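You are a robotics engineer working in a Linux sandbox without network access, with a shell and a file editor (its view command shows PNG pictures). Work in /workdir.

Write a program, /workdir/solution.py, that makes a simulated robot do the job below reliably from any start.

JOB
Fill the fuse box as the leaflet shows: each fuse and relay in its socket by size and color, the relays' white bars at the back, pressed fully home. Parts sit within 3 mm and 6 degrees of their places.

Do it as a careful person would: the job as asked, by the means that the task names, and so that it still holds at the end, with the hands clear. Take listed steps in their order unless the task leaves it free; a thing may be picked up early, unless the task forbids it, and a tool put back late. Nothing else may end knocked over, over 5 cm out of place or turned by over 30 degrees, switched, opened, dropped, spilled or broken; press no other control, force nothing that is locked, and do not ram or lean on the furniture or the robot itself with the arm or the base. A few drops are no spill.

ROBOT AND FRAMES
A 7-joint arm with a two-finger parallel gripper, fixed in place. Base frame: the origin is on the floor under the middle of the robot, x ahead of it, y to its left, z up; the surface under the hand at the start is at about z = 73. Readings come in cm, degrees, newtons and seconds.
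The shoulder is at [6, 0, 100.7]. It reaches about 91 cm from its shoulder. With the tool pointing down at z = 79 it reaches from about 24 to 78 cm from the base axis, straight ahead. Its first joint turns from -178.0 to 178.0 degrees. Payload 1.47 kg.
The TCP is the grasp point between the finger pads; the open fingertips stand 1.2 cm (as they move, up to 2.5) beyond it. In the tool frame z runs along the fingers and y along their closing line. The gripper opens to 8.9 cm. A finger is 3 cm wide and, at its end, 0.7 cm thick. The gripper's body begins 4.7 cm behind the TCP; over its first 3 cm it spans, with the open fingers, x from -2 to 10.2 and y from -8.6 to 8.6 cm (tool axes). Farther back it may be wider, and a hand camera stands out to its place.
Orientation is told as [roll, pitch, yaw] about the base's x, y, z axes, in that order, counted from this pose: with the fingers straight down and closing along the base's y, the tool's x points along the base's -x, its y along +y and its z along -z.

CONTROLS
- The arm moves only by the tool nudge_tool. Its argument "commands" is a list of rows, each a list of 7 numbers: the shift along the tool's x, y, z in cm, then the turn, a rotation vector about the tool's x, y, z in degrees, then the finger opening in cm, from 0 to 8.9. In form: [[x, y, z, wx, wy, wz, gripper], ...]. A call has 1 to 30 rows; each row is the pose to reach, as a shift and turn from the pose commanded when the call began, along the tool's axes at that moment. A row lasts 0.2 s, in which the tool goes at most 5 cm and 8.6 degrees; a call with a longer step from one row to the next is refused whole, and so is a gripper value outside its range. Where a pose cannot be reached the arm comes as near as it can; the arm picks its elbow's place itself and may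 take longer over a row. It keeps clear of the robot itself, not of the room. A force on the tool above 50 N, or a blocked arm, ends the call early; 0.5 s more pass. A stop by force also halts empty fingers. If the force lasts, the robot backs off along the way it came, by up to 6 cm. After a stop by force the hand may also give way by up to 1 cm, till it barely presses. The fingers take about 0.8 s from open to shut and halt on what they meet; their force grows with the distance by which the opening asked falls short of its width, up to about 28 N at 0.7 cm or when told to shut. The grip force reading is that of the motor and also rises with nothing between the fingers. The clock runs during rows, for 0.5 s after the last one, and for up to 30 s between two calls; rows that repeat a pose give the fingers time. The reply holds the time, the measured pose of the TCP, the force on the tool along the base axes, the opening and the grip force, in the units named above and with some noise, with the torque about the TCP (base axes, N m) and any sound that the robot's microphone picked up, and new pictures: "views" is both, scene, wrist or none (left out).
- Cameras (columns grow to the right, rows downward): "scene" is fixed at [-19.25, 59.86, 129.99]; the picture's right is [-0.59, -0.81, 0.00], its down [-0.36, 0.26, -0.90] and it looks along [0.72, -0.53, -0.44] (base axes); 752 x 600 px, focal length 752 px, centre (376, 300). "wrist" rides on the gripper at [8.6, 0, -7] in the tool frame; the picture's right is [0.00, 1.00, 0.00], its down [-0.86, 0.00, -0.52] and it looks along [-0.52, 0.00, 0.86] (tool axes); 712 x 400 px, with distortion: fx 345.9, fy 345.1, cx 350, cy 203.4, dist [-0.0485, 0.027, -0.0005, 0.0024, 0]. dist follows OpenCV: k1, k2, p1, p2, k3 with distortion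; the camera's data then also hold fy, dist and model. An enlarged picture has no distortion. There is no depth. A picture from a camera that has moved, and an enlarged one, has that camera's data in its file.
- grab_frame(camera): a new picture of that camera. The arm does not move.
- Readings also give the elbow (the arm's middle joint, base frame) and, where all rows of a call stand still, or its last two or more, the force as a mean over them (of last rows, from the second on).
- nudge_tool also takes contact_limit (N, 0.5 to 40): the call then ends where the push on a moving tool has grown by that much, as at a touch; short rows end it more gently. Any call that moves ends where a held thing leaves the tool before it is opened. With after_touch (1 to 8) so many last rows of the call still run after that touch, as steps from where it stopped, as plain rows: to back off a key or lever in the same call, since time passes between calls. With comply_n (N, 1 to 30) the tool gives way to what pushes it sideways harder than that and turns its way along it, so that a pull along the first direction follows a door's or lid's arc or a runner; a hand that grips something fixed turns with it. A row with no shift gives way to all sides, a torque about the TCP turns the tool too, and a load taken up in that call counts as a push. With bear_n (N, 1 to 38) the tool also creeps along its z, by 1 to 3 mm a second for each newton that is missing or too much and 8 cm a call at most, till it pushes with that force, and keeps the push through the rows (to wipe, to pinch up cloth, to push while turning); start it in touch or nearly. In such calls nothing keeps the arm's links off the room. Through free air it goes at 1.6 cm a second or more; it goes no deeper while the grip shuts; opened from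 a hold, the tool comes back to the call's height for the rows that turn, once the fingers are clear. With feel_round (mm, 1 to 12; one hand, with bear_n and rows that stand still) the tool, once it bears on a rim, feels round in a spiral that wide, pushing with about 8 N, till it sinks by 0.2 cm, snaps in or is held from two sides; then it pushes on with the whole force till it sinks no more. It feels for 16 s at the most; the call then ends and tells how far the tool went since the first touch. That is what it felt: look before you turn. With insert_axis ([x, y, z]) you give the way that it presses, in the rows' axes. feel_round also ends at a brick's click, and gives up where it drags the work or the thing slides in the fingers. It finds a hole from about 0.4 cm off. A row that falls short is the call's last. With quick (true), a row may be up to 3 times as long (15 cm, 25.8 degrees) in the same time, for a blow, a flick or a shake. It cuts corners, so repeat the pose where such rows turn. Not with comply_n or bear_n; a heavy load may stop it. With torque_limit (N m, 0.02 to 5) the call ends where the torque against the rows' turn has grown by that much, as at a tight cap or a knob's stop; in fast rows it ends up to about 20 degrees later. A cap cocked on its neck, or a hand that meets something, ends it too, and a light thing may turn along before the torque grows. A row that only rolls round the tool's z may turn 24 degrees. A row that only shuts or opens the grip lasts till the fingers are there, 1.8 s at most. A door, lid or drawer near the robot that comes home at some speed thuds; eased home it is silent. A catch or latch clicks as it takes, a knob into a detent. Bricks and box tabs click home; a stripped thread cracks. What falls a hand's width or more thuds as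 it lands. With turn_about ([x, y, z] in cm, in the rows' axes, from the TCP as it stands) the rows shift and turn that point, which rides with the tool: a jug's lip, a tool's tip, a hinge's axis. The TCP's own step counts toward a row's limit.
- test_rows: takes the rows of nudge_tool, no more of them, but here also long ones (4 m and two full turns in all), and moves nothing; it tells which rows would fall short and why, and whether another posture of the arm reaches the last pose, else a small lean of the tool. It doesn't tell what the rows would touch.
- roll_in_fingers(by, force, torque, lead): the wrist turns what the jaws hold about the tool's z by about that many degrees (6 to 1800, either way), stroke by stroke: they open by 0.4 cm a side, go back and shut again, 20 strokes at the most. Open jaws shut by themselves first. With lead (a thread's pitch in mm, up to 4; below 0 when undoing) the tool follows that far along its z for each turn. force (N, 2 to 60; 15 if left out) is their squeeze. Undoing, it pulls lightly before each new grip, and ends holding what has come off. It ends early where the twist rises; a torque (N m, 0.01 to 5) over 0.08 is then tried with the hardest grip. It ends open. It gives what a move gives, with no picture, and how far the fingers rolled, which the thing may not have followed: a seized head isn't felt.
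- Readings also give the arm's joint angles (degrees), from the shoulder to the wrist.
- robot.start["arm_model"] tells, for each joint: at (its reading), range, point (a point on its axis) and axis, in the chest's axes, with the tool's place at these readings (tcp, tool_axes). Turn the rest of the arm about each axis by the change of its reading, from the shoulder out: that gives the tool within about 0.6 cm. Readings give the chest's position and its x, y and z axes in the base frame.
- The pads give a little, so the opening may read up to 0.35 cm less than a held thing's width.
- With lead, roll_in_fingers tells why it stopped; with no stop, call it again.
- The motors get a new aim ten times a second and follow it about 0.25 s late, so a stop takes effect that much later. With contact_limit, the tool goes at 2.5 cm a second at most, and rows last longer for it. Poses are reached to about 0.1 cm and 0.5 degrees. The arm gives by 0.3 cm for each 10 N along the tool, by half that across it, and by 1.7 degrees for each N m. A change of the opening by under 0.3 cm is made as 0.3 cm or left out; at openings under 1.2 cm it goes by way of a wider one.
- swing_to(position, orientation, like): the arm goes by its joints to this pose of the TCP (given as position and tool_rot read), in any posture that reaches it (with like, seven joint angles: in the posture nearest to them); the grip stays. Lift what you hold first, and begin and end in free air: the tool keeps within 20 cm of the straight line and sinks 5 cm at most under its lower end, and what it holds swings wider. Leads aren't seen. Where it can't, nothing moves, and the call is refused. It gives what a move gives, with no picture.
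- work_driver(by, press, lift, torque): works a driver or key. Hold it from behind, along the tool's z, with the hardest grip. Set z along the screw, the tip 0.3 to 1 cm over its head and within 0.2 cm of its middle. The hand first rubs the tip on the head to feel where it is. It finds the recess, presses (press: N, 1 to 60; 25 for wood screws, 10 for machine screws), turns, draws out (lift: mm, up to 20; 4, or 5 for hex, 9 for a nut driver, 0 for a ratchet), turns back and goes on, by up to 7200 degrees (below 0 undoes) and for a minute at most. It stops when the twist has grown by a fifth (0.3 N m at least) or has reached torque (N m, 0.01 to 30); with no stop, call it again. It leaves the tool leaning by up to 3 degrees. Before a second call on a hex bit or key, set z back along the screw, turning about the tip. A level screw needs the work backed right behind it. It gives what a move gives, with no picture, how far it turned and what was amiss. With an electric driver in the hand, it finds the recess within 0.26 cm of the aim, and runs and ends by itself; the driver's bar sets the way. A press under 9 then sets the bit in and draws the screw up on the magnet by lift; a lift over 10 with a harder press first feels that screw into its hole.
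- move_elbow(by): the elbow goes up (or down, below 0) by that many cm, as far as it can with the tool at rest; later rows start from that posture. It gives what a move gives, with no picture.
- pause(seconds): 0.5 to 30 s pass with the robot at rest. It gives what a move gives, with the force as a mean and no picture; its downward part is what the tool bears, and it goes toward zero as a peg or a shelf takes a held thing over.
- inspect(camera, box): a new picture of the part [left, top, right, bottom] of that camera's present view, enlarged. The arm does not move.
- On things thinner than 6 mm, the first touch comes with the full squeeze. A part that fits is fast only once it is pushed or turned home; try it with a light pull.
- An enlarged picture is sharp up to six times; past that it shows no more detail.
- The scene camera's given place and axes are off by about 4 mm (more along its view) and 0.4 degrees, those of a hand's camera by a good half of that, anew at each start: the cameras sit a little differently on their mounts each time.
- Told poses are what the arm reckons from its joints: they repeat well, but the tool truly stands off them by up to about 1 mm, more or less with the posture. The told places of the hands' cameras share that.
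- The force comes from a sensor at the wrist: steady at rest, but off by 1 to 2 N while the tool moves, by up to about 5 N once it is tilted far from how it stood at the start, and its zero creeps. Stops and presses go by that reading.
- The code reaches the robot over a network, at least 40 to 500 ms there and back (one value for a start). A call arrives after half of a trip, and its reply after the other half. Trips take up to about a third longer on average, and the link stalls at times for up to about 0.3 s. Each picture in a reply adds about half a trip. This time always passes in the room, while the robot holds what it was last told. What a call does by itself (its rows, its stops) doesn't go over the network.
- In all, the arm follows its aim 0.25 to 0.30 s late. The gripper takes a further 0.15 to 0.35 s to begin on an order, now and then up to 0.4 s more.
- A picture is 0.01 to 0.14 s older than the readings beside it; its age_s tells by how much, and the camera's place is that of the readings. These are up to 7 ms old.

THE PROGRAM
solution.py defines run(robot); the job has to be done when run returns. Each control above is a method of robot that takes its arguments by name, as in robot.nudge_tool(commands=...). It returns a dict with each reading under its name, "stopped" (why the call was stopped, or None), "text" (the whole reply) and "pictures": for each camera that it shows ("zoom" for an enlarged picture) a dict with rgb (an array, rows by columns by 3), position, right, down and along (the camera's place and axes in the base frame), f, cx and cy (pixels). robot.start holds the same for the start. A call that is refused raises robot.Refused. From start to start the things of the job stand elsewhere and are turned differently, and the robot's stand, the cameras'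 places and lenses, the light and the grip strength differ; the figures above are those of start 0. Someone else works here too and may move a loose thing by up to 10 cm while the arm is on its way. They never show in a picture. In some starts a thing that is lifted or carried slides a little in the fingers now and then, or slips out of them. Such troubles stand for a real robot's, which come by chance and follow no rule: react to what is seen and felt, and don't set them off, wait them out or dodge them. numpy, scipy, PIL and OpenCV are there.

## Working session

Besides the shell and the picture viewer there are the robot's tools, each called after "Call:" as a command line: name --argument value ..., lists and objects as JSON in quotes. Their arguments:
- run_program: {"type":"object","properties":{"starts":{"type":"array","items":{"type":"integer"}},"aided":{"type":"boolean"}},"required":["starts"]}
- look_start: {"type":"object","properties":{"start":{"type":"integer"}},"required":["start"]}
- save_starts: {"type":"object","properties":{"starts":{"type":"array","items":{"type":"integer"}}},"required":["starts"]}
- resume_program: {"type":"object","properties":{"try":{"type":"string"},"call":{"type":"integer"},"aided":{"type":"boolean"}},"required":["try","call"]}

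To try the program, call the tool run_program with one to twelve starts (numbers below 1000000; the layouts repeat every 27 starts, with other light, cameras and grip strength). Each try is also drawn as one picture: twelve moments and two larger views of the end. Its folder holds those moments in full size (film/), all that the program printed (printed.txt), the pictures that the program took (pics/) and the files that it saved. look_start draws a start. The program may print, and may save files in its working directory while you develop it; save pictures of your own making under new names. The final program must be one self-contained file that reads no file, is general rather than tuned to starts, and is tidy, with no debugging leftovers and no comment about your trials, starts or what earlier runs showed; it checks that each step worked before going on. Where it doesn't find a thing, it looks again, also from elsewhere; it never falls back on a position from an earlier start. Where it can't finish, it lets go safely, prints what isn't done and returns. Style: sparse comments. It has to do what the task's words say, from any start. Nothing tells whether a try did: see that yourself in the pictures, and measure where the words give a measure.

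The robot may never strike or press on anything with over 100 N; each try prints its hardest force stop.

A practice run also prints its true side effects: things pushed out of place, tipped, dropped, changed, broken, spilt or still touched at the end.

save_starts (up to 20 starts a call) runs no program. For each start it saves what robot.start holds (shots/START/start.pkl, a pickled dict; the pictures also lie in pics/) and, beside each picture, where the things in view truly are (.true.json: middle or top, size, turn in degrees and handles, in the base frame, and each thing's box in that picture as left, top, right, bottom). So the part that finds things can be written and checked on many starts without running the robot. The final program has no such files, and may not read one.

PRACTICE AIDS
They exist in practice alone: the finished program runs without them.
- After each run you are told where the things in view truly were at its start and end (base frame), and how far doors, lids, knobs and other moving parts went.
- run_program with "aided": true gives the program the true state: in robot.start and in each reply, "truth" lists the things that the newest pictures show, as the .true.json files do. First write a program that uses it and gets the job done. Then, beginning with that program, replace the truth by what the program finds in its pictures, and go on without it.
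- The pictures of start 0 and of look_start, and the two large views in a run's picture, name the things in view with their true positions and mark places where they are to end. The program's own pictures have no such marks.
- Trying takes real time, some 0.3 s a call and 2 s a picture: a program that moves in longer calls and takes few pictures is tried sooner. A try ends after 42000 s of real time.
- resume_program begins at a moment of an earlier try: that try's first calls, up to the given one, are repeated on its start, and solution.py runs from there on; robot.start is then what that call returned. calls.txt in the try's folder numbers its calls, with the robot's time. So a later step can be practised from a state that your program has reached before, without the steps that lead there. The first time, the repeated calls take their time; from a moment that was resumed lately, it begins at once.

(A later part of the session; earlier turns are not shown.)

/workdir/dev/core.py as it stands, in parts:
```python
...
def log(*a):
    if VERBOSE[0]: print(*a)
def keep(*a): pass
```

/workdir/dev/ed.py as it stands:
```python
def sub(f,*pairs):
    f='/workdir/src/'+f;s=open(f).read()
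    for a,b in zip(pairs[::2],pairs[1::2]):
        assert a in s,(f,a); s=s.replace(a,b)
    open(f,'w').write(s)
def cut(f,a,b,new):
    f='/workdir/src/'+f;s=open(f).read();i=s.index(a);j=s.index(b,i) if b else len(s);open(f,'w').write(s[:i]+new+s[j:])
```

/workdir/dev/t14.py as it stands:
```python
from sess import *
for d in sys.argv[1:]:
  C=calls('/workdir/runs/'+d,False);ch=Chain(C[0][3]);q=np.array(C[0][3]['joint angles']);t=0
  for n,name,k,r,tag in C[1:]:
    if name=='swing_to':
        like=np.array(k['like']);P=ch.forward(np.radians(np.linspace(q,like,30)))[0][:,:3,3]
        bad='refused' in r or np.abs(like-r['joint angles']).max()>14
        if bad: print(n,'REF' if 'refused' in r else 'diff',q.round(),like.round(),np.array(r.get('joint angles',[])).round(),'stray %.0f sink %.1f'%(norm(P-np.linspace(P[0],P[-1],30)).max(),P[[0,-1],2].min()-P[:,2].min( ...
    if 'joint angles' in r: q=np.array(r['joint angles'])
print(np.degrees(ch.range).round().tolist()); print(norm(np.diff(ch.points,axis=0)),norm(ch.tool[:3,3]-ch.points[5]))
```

```bash
cd /workdir
grep -v -e settle -e seen runs/013_start2/log.txt | cut -c1-190 | head -120
```

```text
leaflet 1.204791634011728 [83.64  6.39 73.  ] -3.2658074567695548
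box [59.45 -0.06 77.32] 0.4515946578882495 [-0.07 -0.   -0.54  0.23  0.05 -0.49]
SOCKET large relay 1 black call 32 time (44, 3)
 pick 186 black large relay [ 45.18 -40.77  76.21] cost 1.4 width 2.8 open 4.0 lean 1 -> 0
   hover [-0.02 -0.01 -0.02] 0.3 0.97 15.9
   gap 2.81 [-0.3  0.3  0.3]
   held [ 0.04 -0.03  0.05] [ 0.8  -0.03  0.19] 0.97 13.5
   box error [ 0.07 -0.09 -0.  ] 12 0.005
   held [0.03 0.01 0.01] [ 0.16  0.05 -0.09] 0.95 13.7
   over 206 [ 0.07 -0.16  0.15] [-0.04 -0.2   0.14] [-0.4 -0.1  0. ] None 
   down 207 [ 0.15 -0.1  -0.32] [-0.04 -0.2   0.14] [0.2 0.4 0.8] stopped in row 8: the force on the tool changed by as much as was asked; the commanded pose now lies on the row's line, as f
   felt 208 [ 0.14 -0.09 -0.58] [-0.24  1.2   0.15] [-0.4 -0.1  0.8] stopped in row 3: it sank and bears again, or is held from two sides; the commanded pose is now the measured one 
   touch [ 0.04 -0.02  0.48] [-0.6  0.2  0.5]
   press 216 [ 0.06 -0.06 -0.05] [-0.3  0.   0. ] snap stopped in row 5: the force on the tool passed its limit at 50 N (the readings are from after the stop); the commanded pose is now the 
SOCKET large relay 2 grey call 217 time (302, 42)
 pick 217 grey large relay [ 50.69 -37.71  76.21] cost 1.4 width 2.8 open 4.0 lean 1 -> 0
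   hover [-0.02 -0.08  0.03] 0.3 0.92 15.9
   gap 2.81 [-0.3  0.1  0.2]
   held [ 0.02 -0.01  0.  ] [ 0.75 -0.29  0.09] 0.88 13.8
   box error [ 0.01 -0.09 -0.01] 9 0.005
   held [ 0.07 -0.06 -0.02] [-0.09  0.02  0.07] 0.93 13.6
   over 235 [ 0.01 -0.08  0.14] [0.16 0.11 0.21] [-0.3  0.1 -0.3] None 
   down 236 [ 0.17 -0.12 -0.28] [0.06 0.01 0.21] [ 0.7 -0.2  0.2] stopped in row 8: the force on the tool changed by as much as was asked; the commanded pose now lies on the row's line, as f
   felt 237 [ 0.13 -0.13 -0.55] [ 1.53 -3.11 -0.56] [-0.2  0.   0.5] stopped in row 3: it sank and bears again, or is held from two sides; the commanded pose is now the measured one 
   touch [0.01 0.   0.49] [-0.8  0.2  0.9]
   press 245 [ 0.1   0.02 -0.05] [-1.5  0.4 25.3] snap None
SOCKET large relay 3 grey call 247 time (354, 46)
 pick 247 grey large relay [58.5  28.39 76.21] cost 1.4 width 2.8 open 4.0 lean 1 -> 0
   hover [0.04 0.   0.  ] 0.2 0.9 15.9
   gap 2.81 [-0.7  0.   0.2]
   held [ 0.03 -0.06  0.03] [ 0.44 -0.29  0.48] 0.89 13.6
   box error [-0.01 -0.11  0.02] 6 0.003
   held [-0.01  0.01  0.  ] [ 0.74  0.3  -0.89] 0.91 13.5
   over 267 [-0.06 -0.06  0.23] [-0.12 -0.11  0.24] [-0.5  0.3 -0.3] None 
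   down 268 [ 0.06 -0.09 -0.19] [-0.11 -0.51  0.24] [0.6 0.3 0.8] stopped in row 8: the force on the tool changed by as much as was asked; the commanded pose now lies on the row's line, as f
   felt 269 [ 0.07 -0.09 -0.5 ] [-0.92 -0.81 -0.87] [0.  0.4 1. ] stopped in row 3: it sank and bears again, or is held from two sides; the commanded pose is now the measured one 
   touch [ 0.1  -0.03  0.5 ] [-0.6  0.2  0.9]
   press 277 [ 0.15 -0.2   0.32] [-3.3 -0.5 30.2]  None
   touch [-0.14 -0.11  0.31] [-0.2 -0.2  0.6]
   press 280 [-0.02 -0.18 -0.03] [-0.6  0.3  1.1] snap stopped in row 6: the force on the tool passed its limit at 57 N (the readings are from after the stop); the commanded pose is now the 
SOCKET large relay 4 black call 281 time (415, 48)
 pick 281 black large relay [64.09 22.57 76.18] cost 1.4 width 2.8 open 4.0 lean 1 -> 0
   hover [ 0.   -0.    0.03] 0.1 0.99 15.9
   gap 2.81 [-0.5 -0.3  0.5]
   held [ 0.04 -0.02 -0.  ] [0.65 0.12 0.11] 0.97 13.6
   box error [-0.05 -0.09 -0.01] 7 0.005
   held [ 0.01 -0.01  0.02] [ 0.11 -0.23 -0.11] 0.89 13.5
   over 302 [ 0.01 -0.15  0.23] [ 0.56 -0.22 -0.06] [-0.5  0.2 -0.5] None 
   down 303 [-0.02 -0.08 -0.29] [ 0.56 -0.22 -0.06] [-0.4  0.   0.6] stopped in row 8: the force on the tool changed by as much as was asked; the commanded pose now lies on the row's line, a
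   felt 304 [-0.02 -0.07 -0.62] [ 0.34 -3.23 -0.65] [0.  0.3 0.5] stopped in row 3: it sank and bears again, or is held from two sides; the commanded pose is now the measured one 
   touch [0.1  0.04 0.44] [-0.4  0.2  0.9]
   press 312 [ 0.18  0.03 -0.08] [-3.3  0.8 29.6] snap None
SOCKET small relay 1 blue call 314 time (467, 50)
 pick 314 blue small relay [ 75.04 -24.8   73.9 ] cost 5.4 width 2.3 open 3.5 lean 45 -> 45
   hover [-0.03 -0.04  0.  ] 0.6 0.91 14.9
   gap 2.29 [-0.7  2.3  1.4]
   held [-0.02  0.   -0.02] [ 0.09 -0.96 -0.95] 0.93 12.6
 pick 344 blue small relay [ 30.69 -32.3   75.5 ] cost 1.4 width 1.6 open 2.8 lean 0 -> 0
   hover [ 0.01 -0.04 -0.03] 0.3 0.96 11.2
   gap 1.55 [ 0.  -0.2  0.3]
   held [ 0.03 -0.01  0.01] [-0.91 -0.4   0.35] 0.96 8.9
   box error [ 0.07 -0.04 -0.03] 11 0.004
   held [-0.    0.02  0.03] [-0.01 -0.07  0.35] 0.94 8.9
   over 363 [-0.04 -0.06  0.17] [-0.43 -0.01  0.44] [ 0.  -0.1  0.1] None 
   down 364 [ 0.12 -0.05 -0.24] [-0.33 -0.31  0.44] [0.8 0.  1.1] stopped in row 8: the force on the tool changed by as much as was asked; the commanded pose now lies on the row's line, as f
   felt 365 [ 0.15 -0.04 -0.59] [-0.47 -2.71 -0.37] [ 0.1 -0.2  0.8] stopped in row 3: it sank and bears again, or is held from two sides; the commanded pose is now the measured one 
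   touch [0.02 0.03 0.44] [-0.6  0.1  1. ]
   press 373 [ 0.07 -0.   -0.09] [-3.1 -0.9 29.3] snap None
SOCKET small relay 2 black call 375 time (571, 59)
 pick 375 black small relay [75.26 33.74 73.88] cost 4.1 width 2.3 open 3.5 lean 20 -> 20
   hover [0.03 0.02 0.  ] 0.7 0.93 14.5
   gap 2.29 [-0.6 -0.4  0.7]
   held [ 0.05  0.03 -0.04] [0.15 0.21 1.08] 0.88 11.8
 pick 404 black small relay [ 30.8  -32.29  73.85] cost 8.1 width 2.3 open 3.5 lean 65 -> 25
   hover [ 0.   -0.05  0.02] 1.1 0.94 14.5
   gap 2.29 [-1.1  1.3  2.7]
   REFUSED 413 swing_to it found no way there; nothing moved
   REFUSED 415 swing_to it found no way there; nothing moved
   REFUSED 416 swing_to it found no way there; nothing moved
TROUBLE 416 no clear way leads there
leaflet 1.21154392828065 [83.76  6.58 73.09] -1.6804259508087427
   posture differs [-25.  -1.   0. 132.  12.  40. 108.] [ -4.  -2. -21. 132.  11.  39. 108.]
 pick 555 black small relay [ 22.91 -43.64  74.21] cost 5.4 width 1.6 open 2.8 lean 40 -> 50
   hover [ 0.02 -0.03  0.04] 1.0 0.95 10.4
   gap 1.55 [0.7 0.7 1. ]
   REFUSED 564 swing_to it found no way there; nothing moved
   REFUSED 566 swing_to it found no way there; nothing moved
   REFUSED 567 swing_to it found no way there; nothing moved
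TROUBLE 567 no clear way leads there
SOCKET small relay 3 blue call 568 time (817, 97)
leaflet 1.20253299480154 [83.69  6.33 73.09] -1.4680401650507517
 pick 793 blue small relay [ 79.04 -18.66  73.84] cost 5.3 width 3.7 open 4.9 lean 10 -> 10
   hover [ 0.    0.01 -0.  ] 0.1 0.01 16.2
TROUBLE 798 the part is no longer where it was
leaflet 1.2058781884298595 [83.78  6.41 73.09] -1.699425236085969
 pick 994 blue small relay [ 72.2  -13.61  73.84] cost 2.3 width 2.3 open 3.5 lean 0 -> 0
   hover [0.05 0.02 0.04] 0.6 0.93 15.0
   gap 2.29 [ 0.  -0.1  1. ]
   held [-0.    0.02  0.01] [ 0.46 -1.17 -0.77] 0.95 12.1
 pick 1021 blue small relay [ 30.7  -32.31  73.84] cost 8.3 width 2.3 open 3.5 lean 65 -> 25
   hover [ 0.02 -0.06  0.  ] 0.5 0.89 14.7
   gap 2.29 [-1.2  1.1  2.3]
   REFUSED 1031 swing_to it found no way there; nothing moved
   REFUSED 1033 swing_to it found no way there; nothing moved
   REFUSED 1034 swing_to it found no way there; nothing moved
TROUBLE 1034 no clear way leads there
SOCKET small relay 4 black call 1035 time (1554, 223)
leaflet 1.2057639862072778 [83.76  6.57 73.09] -1.3976219750990337
 pick 1207 black small relay [41.52 19.87 73.83] cost 6.0 width 2.3 open 3.5 lean 55 -> 35
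   hover [0.1  0.06 0.01] 0.8 0.92 15.0
   gap 2.29 [ 1.3 -1.1  1.8]
   REFUSED 1216 swing_to it found no way there; nothing moved
   held [-0.06  0.02 -0.  ] [-3.39  0.75  1.05] 0.8 12.7
 pick 1234 black small relay [39.14 17.25 75.48] cost 1.5 width 1.6 open 2.8 lean 0 -> 0
   hover [ 0.02  0.04 -0.02] 0.6 0.96 11.2
   gap 1.55 [ 0.2 -0.2  0.9]
   held [-0.03 -0.01  0.03] [ 1.13 -0.47 -0.04] 0.97 8.9
   box error [-0.06 -0.04  0.02] 8 0.004
   held [ 0.04 -0.01  0.04] [ 0.05  0.04 -0.17] 0.89 9.1
   over 1248 [-0.05 -0.03  0.21] [-0.42 -0.    0.24] [ 0.2 -0.3  0.2] None 
```

View /workdir/runs/013_start2/film.png

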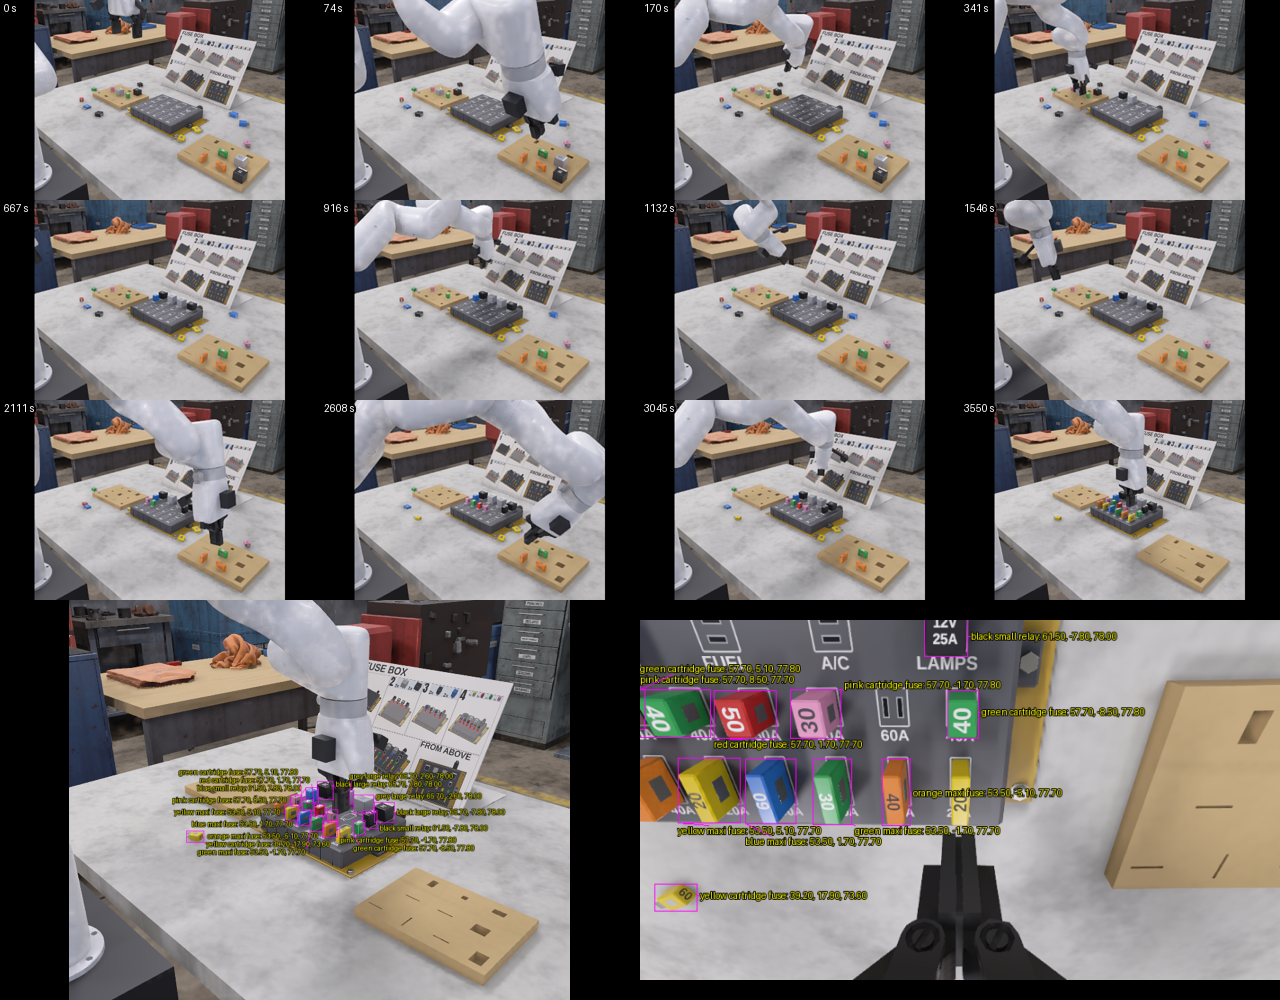

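```bash
cd /workdir; cat > dev/lg.sh <<'E'
#!/bin/bash
sed -E 's/stopped in row [0-9]+: the force on the tool changed.*as f[^ ]*( [^ ]+)*/TOUCH/; s/stopped in row [0-9]+: it sank and bears again.*measured one/SANK/; s/stopped in row [0-9]+: the force on the tool passed its limit at ([0-9]+) N.*/LIMIT \1/; s/ +/ /g; s/ it found no way there; nothing moved//' /workdir/runs/$1/log.txt | cut -c1-${2:-150}
E
chmod +x dev/lg.sh; dev/lg.sh 013_start2 | grep -v -e settle -e seen -e hover -e gap -e touch -e 'box err' -e leaflet | tail -n +92 | head -130
```

```text
 over 1312 [0.03 0.07 0.18] [-0.06 0.19 0.54] [-0.2 -0.2 0.4] None 
 down 1313 [0.06 0.09 0.02] [-0.06 0.19 0.54] [-0.2 -0.2 0.7] TOUCH 
 felt 1314 [ 0.08 -0.07 -0.46] [-0.06 0.29 -0.46] [-2. -2. 8.6] None 
 press 1322 [ 0.04 -0.01 -0.09] [-2.5 -0.2 28.1] snap None
SOCKET cartridge fuse 3 red call 1324 time (2072, 280)
 pick 1324 red cartridge fuse [44.32 38.26 73.75] cost 7.7 width 1.7 open 2.9 lean 36 -> 55
 posture differs [ -21. 29. -0. 102. 50. 81. -135.] [ 47. 53. -2. 65. -7. 92. -16.]
TROUBLE 1332 the part slipped out of the fingers
 pick 1566 red cartridge fuse [42.66 32.49 73.76] cost 8.0 width 1.7 open 2.9 lean 65 -> 25
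 held [ 0.03 -0.04 0.01] [-0.65 0.91 -0.46] 0.93 9.1
 held [ 0.01 -0.03 -0.05] [ 0.42 0.06 -0.18] 0.87 8.9
 over 1591 [ 0.01 -0.03 0.17] [ 0.51 0.24 -0.46] [ 0.1 -0.6 0.5] None 
 down 1592 [ 0.05 -0.01 -0.18] [ 0.41 0.24 -0.46] [ 0.6 -0.8 1.3] TOUCH 
 felt 1593 [ 0. 0. -0.62] [-2.12 -1.52 -1.89] [ 0.6 -0.7 0.8] SANK 
 press 1602 [ 0.06 0.06 -0.1 ] [-2.9 0.1 29.4] snap None
SOCKET cartridge fuse 4 pink call 1604 time (2505, 335)
 pick 1604 pink cartridge fuse [ 63.84 -32.76 73.73] cost 8.5 width 1.7 open 2.9 lean 30 -> 60
 REFUSED 1614 swing_to
 held [-0.01 0.02 -0.02] [ 0.05 -0.02 -0.4 ] 0.92 7.8
 held [ 0.03 0.01 -0.01] [-0.03 -0.38 -0.15] 0.93 8.3
 over 1630 [0.02 0.06 0.2 ] [-0.16 -0.4 -0.4 ] [ 0.6 -0.9 2.1] None 
 down 1631 [ 0.03 0.06 -0.2 ] [ 0.04 -0.35 -0.29] [ 0.4 -0.6 2.9] TOUCH 
 felt 1632 [-0.03 -0.06 -0.56] [-1.66 2.52 -2.62] [ 0.6 -0.9 2.5] SANK 
 press 1642 [ 0.17 0.09 -0.09] [-2.8 0. 28.9] snap None
SOCKET cartridge fuse 5 yellow call 1644 time (2571, 337)
 pick 1644 yellow cartridge fuse [52.76 13.57 74.23] cost 3.8 width 1.7 open 2.9 lean 0 -> 0
 held [-0.02 0.05 -0.02] [-0.38 0.54 0.24] 0.97 6.4
 pick 1669 yellow cartridge fuse [39.39 17.28 73.74] cost 2.6 width 1.7 open 2.9 lean 0 -> 0
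 held [-0.05 0. -0.01] [-0.27 -0.19 0.32] 0.92 7.8
 pick 1693 yellow cartridge fuse [39.42 17.31 73.76] cost 2.6 width 1.7 open 2.9 lean 0 -> 0
 held [-0.04 -0.08 0.02] [-0.7 -0.09 0.53] 0.91 7.8
 pick 1717 yellow cartridge fuse [39.37 17.34 73.74] cost 2.6 width 1.7 open 2.9 lean 0 -> 0
 held [-0.05 -0.03 0. ] [-0.3 0.04 0.53] 0.91 7.8
TROUBLE 1741 the part could not be turned the right way
 posture differs [ 29. 1. -0. 137. -15. 34. -100.] [ -0. 1. 30. 136. -16. 34. -99.]
 pick 1922 yellow cartridge fuse [39.45 17.3 73.76] cost 2.8 width 1.7 open 2.9 lean 2 -> 0
 held [-0.02 -0.01 -0.01] [-0.48 -0.18 -0.41] 0.9 7.8
 pick 1946 yellow cartridge fuse [39.37 17.32 73.74] cost 2.6 width 1.7 open 2.9 lean 0 -> 0
 held [-0.04 -0.02 0. ] [-0.33 -0.03 0.53] 0.91 7.8
 pick 1970 yellow cartridge fuse [39.37 17.22 73.75] cost 2.6 width 1.7 open 2.9 lean 0 -> 0
 held [ 0.04 0.01 -0.01] [0.31 0.15 0.46] 0.92 7.8
 pick 1994 yellow cartridge fuse [39.43 17.32 73.76] cost 2.6 width 1.7 open 2.9 lean 0 -> 0
 held [-0.05 -0.01 0. ] [-0.4 0.45 0.32] 0.91 7.8
TROUBLE 2019 the part could not be turned the right way
SOCKET cartridge fuse 6 green call 2019 time (3163, 411)
 pick 2223 green cartridge fuse [55.2 45.16 73.74] cost 2.5 width 1.7 open 2.9 lean 0 -> 0
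 held [ 0.01 0.04 -0.04] [ 0.3 -0.36 -0.42] 0.96 7.1
 pick 2257 green cartridge fuse [ 30.77 -32.26 73.72] cost 6.9 width 1.7 open 2.9 lean 55 -> 35
 REFUSED 2266 swing_to
 REFUSED 2268 swing_to
 held [ 0. -0.07 0. ] [ 1.88 1.17 -0.54] 0.9 10.0
 held [ 0.02 -0.02 -0. ] [ 0.71 0.05 -0.12] 0.92 9.9
 over 2280 [-0.16 0.06 0.21] [-0.12 0.02 0.06] [ 0.2 -0.4 0.5] None 
 down 2281 [-0.11 0.06 -0.34] [-0.22 0.02 0.06] [ 0.7 -0.3 1.7] TOUCH 
 felt 2282 [-0.1 0.1 -0.5] [-0.32 1.29 -0.91] [ 1. -0.7 1.3] SANK 
 press 2291 [ 0.09 0.12 -0.1 ] [-3.3 1.4 29.9] snap None
SOCKET maxi fuse 1 orange call 2293 time (3561, 463)
 pick 2293 orange maxi fuse [ 44.87 -29.17 75.99] cost 1.5 width 0.9 open 2.1 lean 0 -> 0
 held [-0.03 0. 0.08] [ 1.09 -0.48 0.96] 0.84 7.0
 held [-0. -0. -0.04] [0.48 0.26 0.66] 0.91 7.0
 over 2312 [-0.04 -0.07 0.2 ] [0.48 0.31 0.38] [0. 0.2 0.5] None 
 down 2313 [ 0.14 -0.02 -0.48] [0.49 0.61 0.48] [ 0.4 -0.5 3.9] None 
 press 2321 [ 0.03 0.01 -0.09] [-4. -0.1 30.2] snap None
SOCKET maxi fuse 2 yellow call 2323 time (3597, 466)
 pick 2323 yellow maxi fuse [ 59.18 -15.32 73.8 ] cost 5.5 width 3.4 open 4.6 lean 9 -> 0
 held [ 0.07 0. -0.03] [0.41 0.45 0.5 ] 0.89 15.2
 pick 2350 yellow maxi fuse [ 30.73 -32.3 73.49] cost 8.3 width 2.9 open 4.1 lean 61 -> 30
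 held [ 0.03 0.03 -0.02] [-0.5 0.45 0.01] 0.94 14.9
 held [0.04 0.04 0.01] [ 1.15 0.11 -0.14] 0.91 14.7
 over 2366 [0.04 0.03 0.19] [ 0.29 0.14 -0.13] [ 0.1 -0.4 0.9] None 
 down 2367 [ 0.04 -0.02 -0.2 ] [ 0.29 0.14 -0.13] [-0.1 -0.6 1. ] TOUCH 
 felt 2368 [ 0.01 0.12 -0.85] [-1.02 -0.88 -0.72] [ 0.2 -0.1 0.2] SANK 
 press 2377 [ 0.05 0.07 -0.08] [-2.2 -0.1 28.8] snap None
SOCKET maxi fuse 3 blue call 2379 time (3671, 470)
 pick 2379 blue maxi fuse [42.11 29.85 73.57] cost 8.3 width 2.9 open 4.1 lean 55 -> 35
 held [ 0.02 0.04 -0.02] [-0.56 0.24 -0.08] 0.93 15.4
 held [-0. 0.01 0.03] [0.9 0.11 0.04] 0.91 15.5
 over 2395 [-0.01 0.03 0.19] [-0.4 0.03 -0.06] [ 0.1 -0.5 0.9] None 
 down 2396 [ 0.04 0.04 -0.3 ] [-0.4 0.03 -0.06] [ 0.4 -0.3 1.5] TOUCH 
 felt 2397 [ 0.01 0.33 -0.75] [-2.4 -0.21 0.32] [ 0.3 -0.4 0.9] SANK 
 press 2406 [ 0.04 -0.02 -0.09] [-2.5 0.6 28.7] snap None
SOCKET maxi fuse 4 green call 2408 time (3715, 470)
 pick 2408 green maxi fuse [ 50.56 -31.91 75.99] cost 1.5 width 0.9 open 2.1 lean 0 -> 0
 held [0. 0. 0.03] [-0.87 0.13 0.7 ] 0.93 7.4
 held [ 0.01 -0.01 -0.01] [-0.41 -0.06 -0.29] 0.9 7.4
 over 2425 [-0.05 0.03 0.18] [-0.48 -0.39 -0.14] [0. 0.1 0.6] None 
 down 2426 [ 0.04 0.02 -0.22] [-0.48 -0.39 -0.14] [0.1 0. 1.1] TOUCH 
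 felt 2427 [-0.01 -0. -0.7 ] [-0.48 -0.09 -0.44] [-2.7 -0.9 7.9] None 
 press 2435 [-0.04 -0.02 -0.08] [0.1 0.1 0.5] snap LIMIT 50
SOCKET maxi fuse 5 orange call 2437 time (3761, 472)
 pick 2437 orange maxi fuse [ 45.05 -34.98 75.98] cost 1.5 width 0.9 open 2.1 lean 1 -> 0
 held [-0.04 -0.01 -0.02] [0.8 0. 0.65] 0.85 7.4
 held [0.01 0.02 0.02] [ 0.2 0.09 -0.24] 0.87 6.7
 over 2452 [-0.04 0.04 0.24] [ 0.5 -0.17 -0.14] [ 0.1 -0.2 0.4] None 
 down 2453 [-0.03 -0. -0.39] [ 0.5 -0.07 -0.14] [ 0.8 -1. -0.2] TOUCH 
 press 2461 [ 0.07 -0.05 -0.09] [-2.1 0.3 29. ] snap None
SOCKET maxi fuse 6 yellow call 2463 time (3795, 473)
 pick 2463 yellow maxi fuse [ 51.03 -15.48 73.78] cost 3.7 width 2.9 open 4.1 lean 14 -> 0
 held [-0.06 0.03 -0.02] [-0.61 0.7 0.5 ] 0.88 12.5
 pick 2492 yellow maxi fuse [33.25 30.77 73.5 ] cost 8.4 width 2.9 open 4.1 lean 61 -> 30
 REFUSED 2501 swing_to
 REFUSED 2503 swing_to
 held [-0.05 0.05 0.02] [ 0.31 -0.33 -0.24] 0.92 14.9
 held [-0. -0.06 -0.01] [-0.16 -0.15 -0.03] 0.9 14.9
 over 2519 [-0.13 0.06 0.28] [-0.01 -0.49 -0.12] [ 0.1 -0.9 0.7] None 
 down 2520 [-0.09 0.02 -0.49] [ 0.09 -0.48 -0.13] [-0.7 -0.4 4.4] None 
 press 2529 [ 0.06 0.04 -0.1 ] [-3.6 0.4 30.3] snap None
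```

```bash
cd /workdir; dev/lg.sh 013_start0 | grep -e pick -e TROUB -e SOCK -e REF -e LIMIT -e posture | tail -n +10 | cut -c1-110; cd dev; python t14.py 013_start0 013_start2 | grep REF | awk 'NR%2==1'; ls ../runs/013_start0/pics | wc -l; du -sh ../runs/013_start0
```

```text
 pick 325 black large relay [ 49.15 -43. 74.36] cost 1.6 width 2.8 open 4.0 lean 0 -> 0
 pick 349 black large relay [ 39.59 -20.16 74.4 ] cost 4.9 width 2.8 open 4.0 lean 45 -> 45
SOCKET small relay 1 blue call 386 time (584, 75)
 pick 386 blue small relay [ 71.28 -21.55 73.77] cost 5.4 width 2.3 open 3.5 lean 50 -> 40
 REFUSED 395 swing_to
 REFUSED 397 swing_to
 REFUSED 399 swing_to
TROUBLE 399 no clear way leads there
 pick 568 blue small relay [ 82.73 -34.27 73.75] cost 8.1 width 2.3 open 3.5 lean 60 -> 60
 pick 602 blue small relay [ 35.75 -27.54 73.75] cost 7.6 width 2.3 open 3.5 lean 65 -> 25
 REFUSED 611 swing_to
 REFUSED 612 swing_to
 REFUSED 614 swing_to
TROUBLE 614 no clear way leads there
SOCKET small relay 2 black call 615 time (884, 125)
 pick 786 black small relay [64.04 28.46 76.1 ] cost 1.5 width 1.6 open 2.8 lean 1 -> 0
 press 816 [-0.42 -0.09 0.01] [-1.3 -0.5 2.8] snap LIMIT 50
SOCKET small relay 3 blue call 817 time (1151, 164)
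 pick 817 blue small relay [ 79.73 -37.44 73.76] cost 5.2 width 2.3 open 3.5 lean 30 -> 30
TROUBLE 831 the part slipped out of the fingers
 posture differs [ 73. 0. -0. 148. -72. 60. 118.] [ 46. -0. 27. 148. -72. 59. 118.]
 pick 983 blue small relay [40.89 19.36 73.76] cost 8.1 width 2.3 open 3.5 lean 65 -> 25
SOCKET small relay 4 black call 1019 time (1409, 202)
 pick 1019 black small relay [41.55 31.29 73.72] cost 7.7 width 2.3 open 3.5 lean 65 -> 25
 REFUSED 1030 swing_to
 REFUSED 1032 swing_to
SOCKET cartridge fuse 1 pink call 1061 time (1479, 205)
 pick 1061 pink cartridge fuse [63.92 41.86 73.62] cost 3.0 width 1.7 open 2.9 lean 1 -> 0
TROUBLE 1065 the part is no longer where it was
 pick 1216 pink cartridge fuse [70.94 48.17 73.62] cost 8.3 width 3.1 open 4.3 lean 25 -> 25
 pick 1242 pink cartridge fuse [39.19 21.85 73.65] cost 6.7 width 1.7 open 2.9 lean 65 -> 25
 REFUSED 1252 swing_to
 REFUSED 1254 swing_to
 REFUSED 1255 swing_to
TROUBLE 1255 no clear way leads there
SOCKET cartridge fuse 2 green call 1256 time (1734, 243)
 pick 1397 green cartridge fuse [68.56 41.01 73.65] cost 3.7 width 1.7 open 2.9 lean 10 -> 10
 pick 1422 green cartridge fuse [34.71 29.13 73.62] cost 6.9 width 1.7 open 2.9 lean 60 -> 30
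 REFUSED 1433 swing_to
 REFUSED 1435 swing_to
 REFUSED 1436 swing_to
TROUBLE 1436 no clear way leads there
 pick 1586 green cartridge fuse [62.11 15.57 73.64] cost 8.5 width 3.1 open 4.5 lean 0 -> 0
 pick 1617 green cartridge fuse [31.68 32.26 73.63] cost 6.8 width 1.7 open 2.9 lean 65 -> 25
 REFUSED 1627 swing_to
 REFUSED 1629 swing_to
 REFUSED 1630 swing_to
TROUBLE 1630 no clear way leads there
SOCKET cartridge fuse 3 red call 1631 time (2219, 317)
 pick 1776 red cartridge fuse [55.53 45.44 73.66] cost 2.5 width 1.7 open 2.9 lean 0 -> 0
 pick 1806 red cartridge fuse [ 32.23 -30.77 73.63] cost 7.0 width 1.7 open 2.9 lean 55 -> 35
 REFUSED 1814 swing_to
 REFUSED 1816 swing_to
SOCKET cartridge fuse 4 pink call 1846 time (2500, 353)
 pick 1846 pink cartridge fuse [43.43 20.76 73.86] cost 7.9 width 1.3 open 2.5 lean 45 -> 45
 REFUSED 1855 swing_to
 REFUSED 1857 swing_to
SOCKET cartridge fuse 5 yellow call 1888 time (2567, 355)
 pick 1888 yellow cartridge fuse [39.48 4.92 73.64] cost 3.0 width 1.7 open 2.9 lean 1 -> 0
 pick 1912 yellow cartridge fuse [39.38 20.31 73.64] cost 2.5 width 1.7 open 2.9 lean 1 -> 0
 pick 1936 yellow cartridge fuse [39.36 20.23 73.62] cost 2.5 width 1.7 open 2.9 lean 0 -> 0
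 pick 1960 yellow cartridge fuse [39.36 20.37 73.62] cost 2.6 width 1.7 open 2.9 lean 1 -> 0
TROUBLE 1984 the part could not be turned the right way
 pick 2098 yellow cartridge fuse [39.34 20.38 73.62] cost 2.6 width 1.7 open 2.9 lean 1 -> 0
 pick 2123 yellow cartridge fuse [39.37 20.24 73.63] cost 2.6 width 1.7 open 2.9 lean 1 -> 0
 pick 2148 yellow cartridge fuse [39.41 20.35 73.61] cost 2.6 width 1.7 open 2.9 lean 1 -> 0
 pick 2175 yellow cartridge fuse [39.38 20.3 73.63] cost 2.6 width 1.7 open 2.9 lean 1 -> 0
TROUBLE 2199 the part could not be turned the right way
SOCKET cartridge fuse 6 green call 2199 time (2979, 410)
 pick 2313 green cartridge fuse [28.23 26.22 73.61] cost 7.8 width 1.7 open 2.9 lean 61 -> 30
SOCKET maxi fuse 1 orange call 2346 time (3172, 434)
 pick 2346 orange maxi fuse [ 52.92 -25.67 75.9 ] cost 1.5 width 0.9 open 2.1 lean 1 -> 0
SOCKET maxi fuse 2 yellow call 2373 time (3209, 437)
 pick 2373 yellow maxi fuse [ 58.49 -22.72 75.89] cost 1.5 width 0.9 open 2.1 lean 1 -> 0
SOCKET maxi fuse 3 blue call 2403 time (3258, 439)
 pick 2403 blue maxi fuse [52.93 25.6 75.9 ] cost 1.5 width 0.9 open 2.1 lean 0 -> 0
SOCKET maxi fuse 4 green call 2433 time (3296, 441)
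 pick 2433 green maxi fuse [ 58.45 -28.47 75.87] cost 1.5 width 0.9 open 2.1 lean 0 -> 0
 press 2459 [ 0.16 -0.01 -0.01] [-2.8 -1.8 5.3] snap LIMIT 50
SOCKET maxi fuse 5 orange call 2460 time (3345, 442)
TROUBLE 2460 the fingers find no room round the part
TROUBLE 2557 the fingers find no room round the part
SOCKET maxi fuse 6 yellow call 2557 time (3461, 463)
 posture differs [ 65. 1. 0. 116. -25. 56. 78.] [ 42. 1. 23. 116. -26. 56. 79.]
 pick 2654 yellow maxi fuse [ 52.77 -14.72 73.75] cost 3.6 width 2.9 open 4.1 lean 12 -> 0
 pick 2681 yellow maxi fuse [31.69 32.27 73.41] cost 8.3 width 2.9 open 4.1 lean 61 -> 30
 REFUSED 2690 swing_to
 REFUSED 2692 swing_to
 press 2728 [ 0.1 -0.05 0. ] [-0.6 -0.9 1.7] snap LIMIT 50
395 REF [-35.  51.   0.  93. -80. -31.  48.] [ -8.   1.   0. 134. -42.  67. -47.] [] stray 9 sink 0.0 [ 41. -18.  89.]
399 REF [ -36.   40.    2.   81. -118.  -33.   93.] [-28.  32.  -0.  95. -98. -10.  58.] [] stray 1 sink 0.0 [ 73. -22.  93.]
612 REF [ -9.  25.  -3. 124. -53.  82. 151.] [ 19.  27.   0.  92. -25.  71. -61.] [] stray 5 sink 0.0 [61. 10. 91.]
1030 REF [  5.  12.   1. 146. -80. -59.  25.] [-20.  24.  -0.  77.  24.  88.  67.] [] stray 27 sink 1.5 [ 62. -10. 103.]
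1252 REF [ 63.  27.  -0. 120. -50.  85. 153.] [ 20.  25.   0. 105. -27.  61. -55.] [] stray 3 sink 1.2 [58. 11. 84.]
1255 REF [ 63.  22.   0. 120. -49.  88. 149.] [ 21.  22.   0. 103. -25.  66. -57.] [] stray 3 sink 1.1 [58. 11. 88.]
1435 REF [ 74.  21.  -1. 120. -48.  85. 147.] [ 19.  25.   0. 106. -32.  63. -53.] [] stray 3 sink 0.2 [58.  7. 85.]
1627 REF [ 73.  48.  -4.  84. -26. 108. 155.] [ 17.  23.   0. 108. -28.  59. -57.] [] stray 4 sink 1.1 [58.  7. 85.]
1630 REF [ 71.  44.  -1.  84. -29. 112. 155.] [ 17.  20.   0. 106. -26.  64. -59.] [] stray 4 sink 1.0 [58.  7. 89.]
1816 REF [ -75.   22.   -1.  122.   46.   78. -149.] [-14.  20.  -0. 108.  37.  66.  56.] [] stray 5 sink 0.0 [58. -1. 88.]
1857 REF [  25.  -13.    2.  154. -116.   12.  -52.] [ -6.   4.   0. 155. -11. -24.   5.] [] stray 8 sink 2.1 [55. -2. 88.]
2692 REF [  20.   16.    3.  126.   53.   79. -145.] [-24.  18.  -0. 109.  29.  69.  51.] [] stray 6 sink 0.3 [ 54. -11.  89.]
415 REF [ -82.   26.    0.  113.   46.   92. -148.] [ -8.  25.  -0. 102.  29.  60.  65.] [] stray 6 sink 1.6 [61.  0. 87.]
564 REF [-54.  -5.  -4. 143. -65.  37. -70.] [  5.  17.  -0. 149.   6. -36.  -2.] [] stray 11 sink 1.7 [59.  3. 86.]
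567 REF [-52. -10.  -4. 141. -58.  41. -78.] [  6.   9.  -0. 149.   8. -29.  -4.] [] stray 11 sink 1.4 [59.  3. 90.]
1033 REF [ -83.   25.    1.  115.   48.   91. -148.] [-14.  27.  -0.  99.  27.  64.  61.] [] stray 6 sink 1.6 [61. -5. 87.]
1216 REF [   2.   25.    2.  126.   52.   70. -151.] [ 26.  28.  -0. 109.   2.  78.   2.] [] stray 3 sink 0.6 [41. 18. 80.]
2266 REF [ -78.   23.    0.  120.   45.   79. -149.] [-24.  30.  -0.  99.  33.  70.  48.] [] stray 4 sink 0.1 [ 58. -11.  85.]
2501 REF [  20.   22.    0.  126.   55.   77. -150.] [-25.  18.  -0. 109.  29.  69.  50.] [] stray 6 sink 0.0 [ 54. -11.  89.]
1588
263M	../runs/013_start0
```

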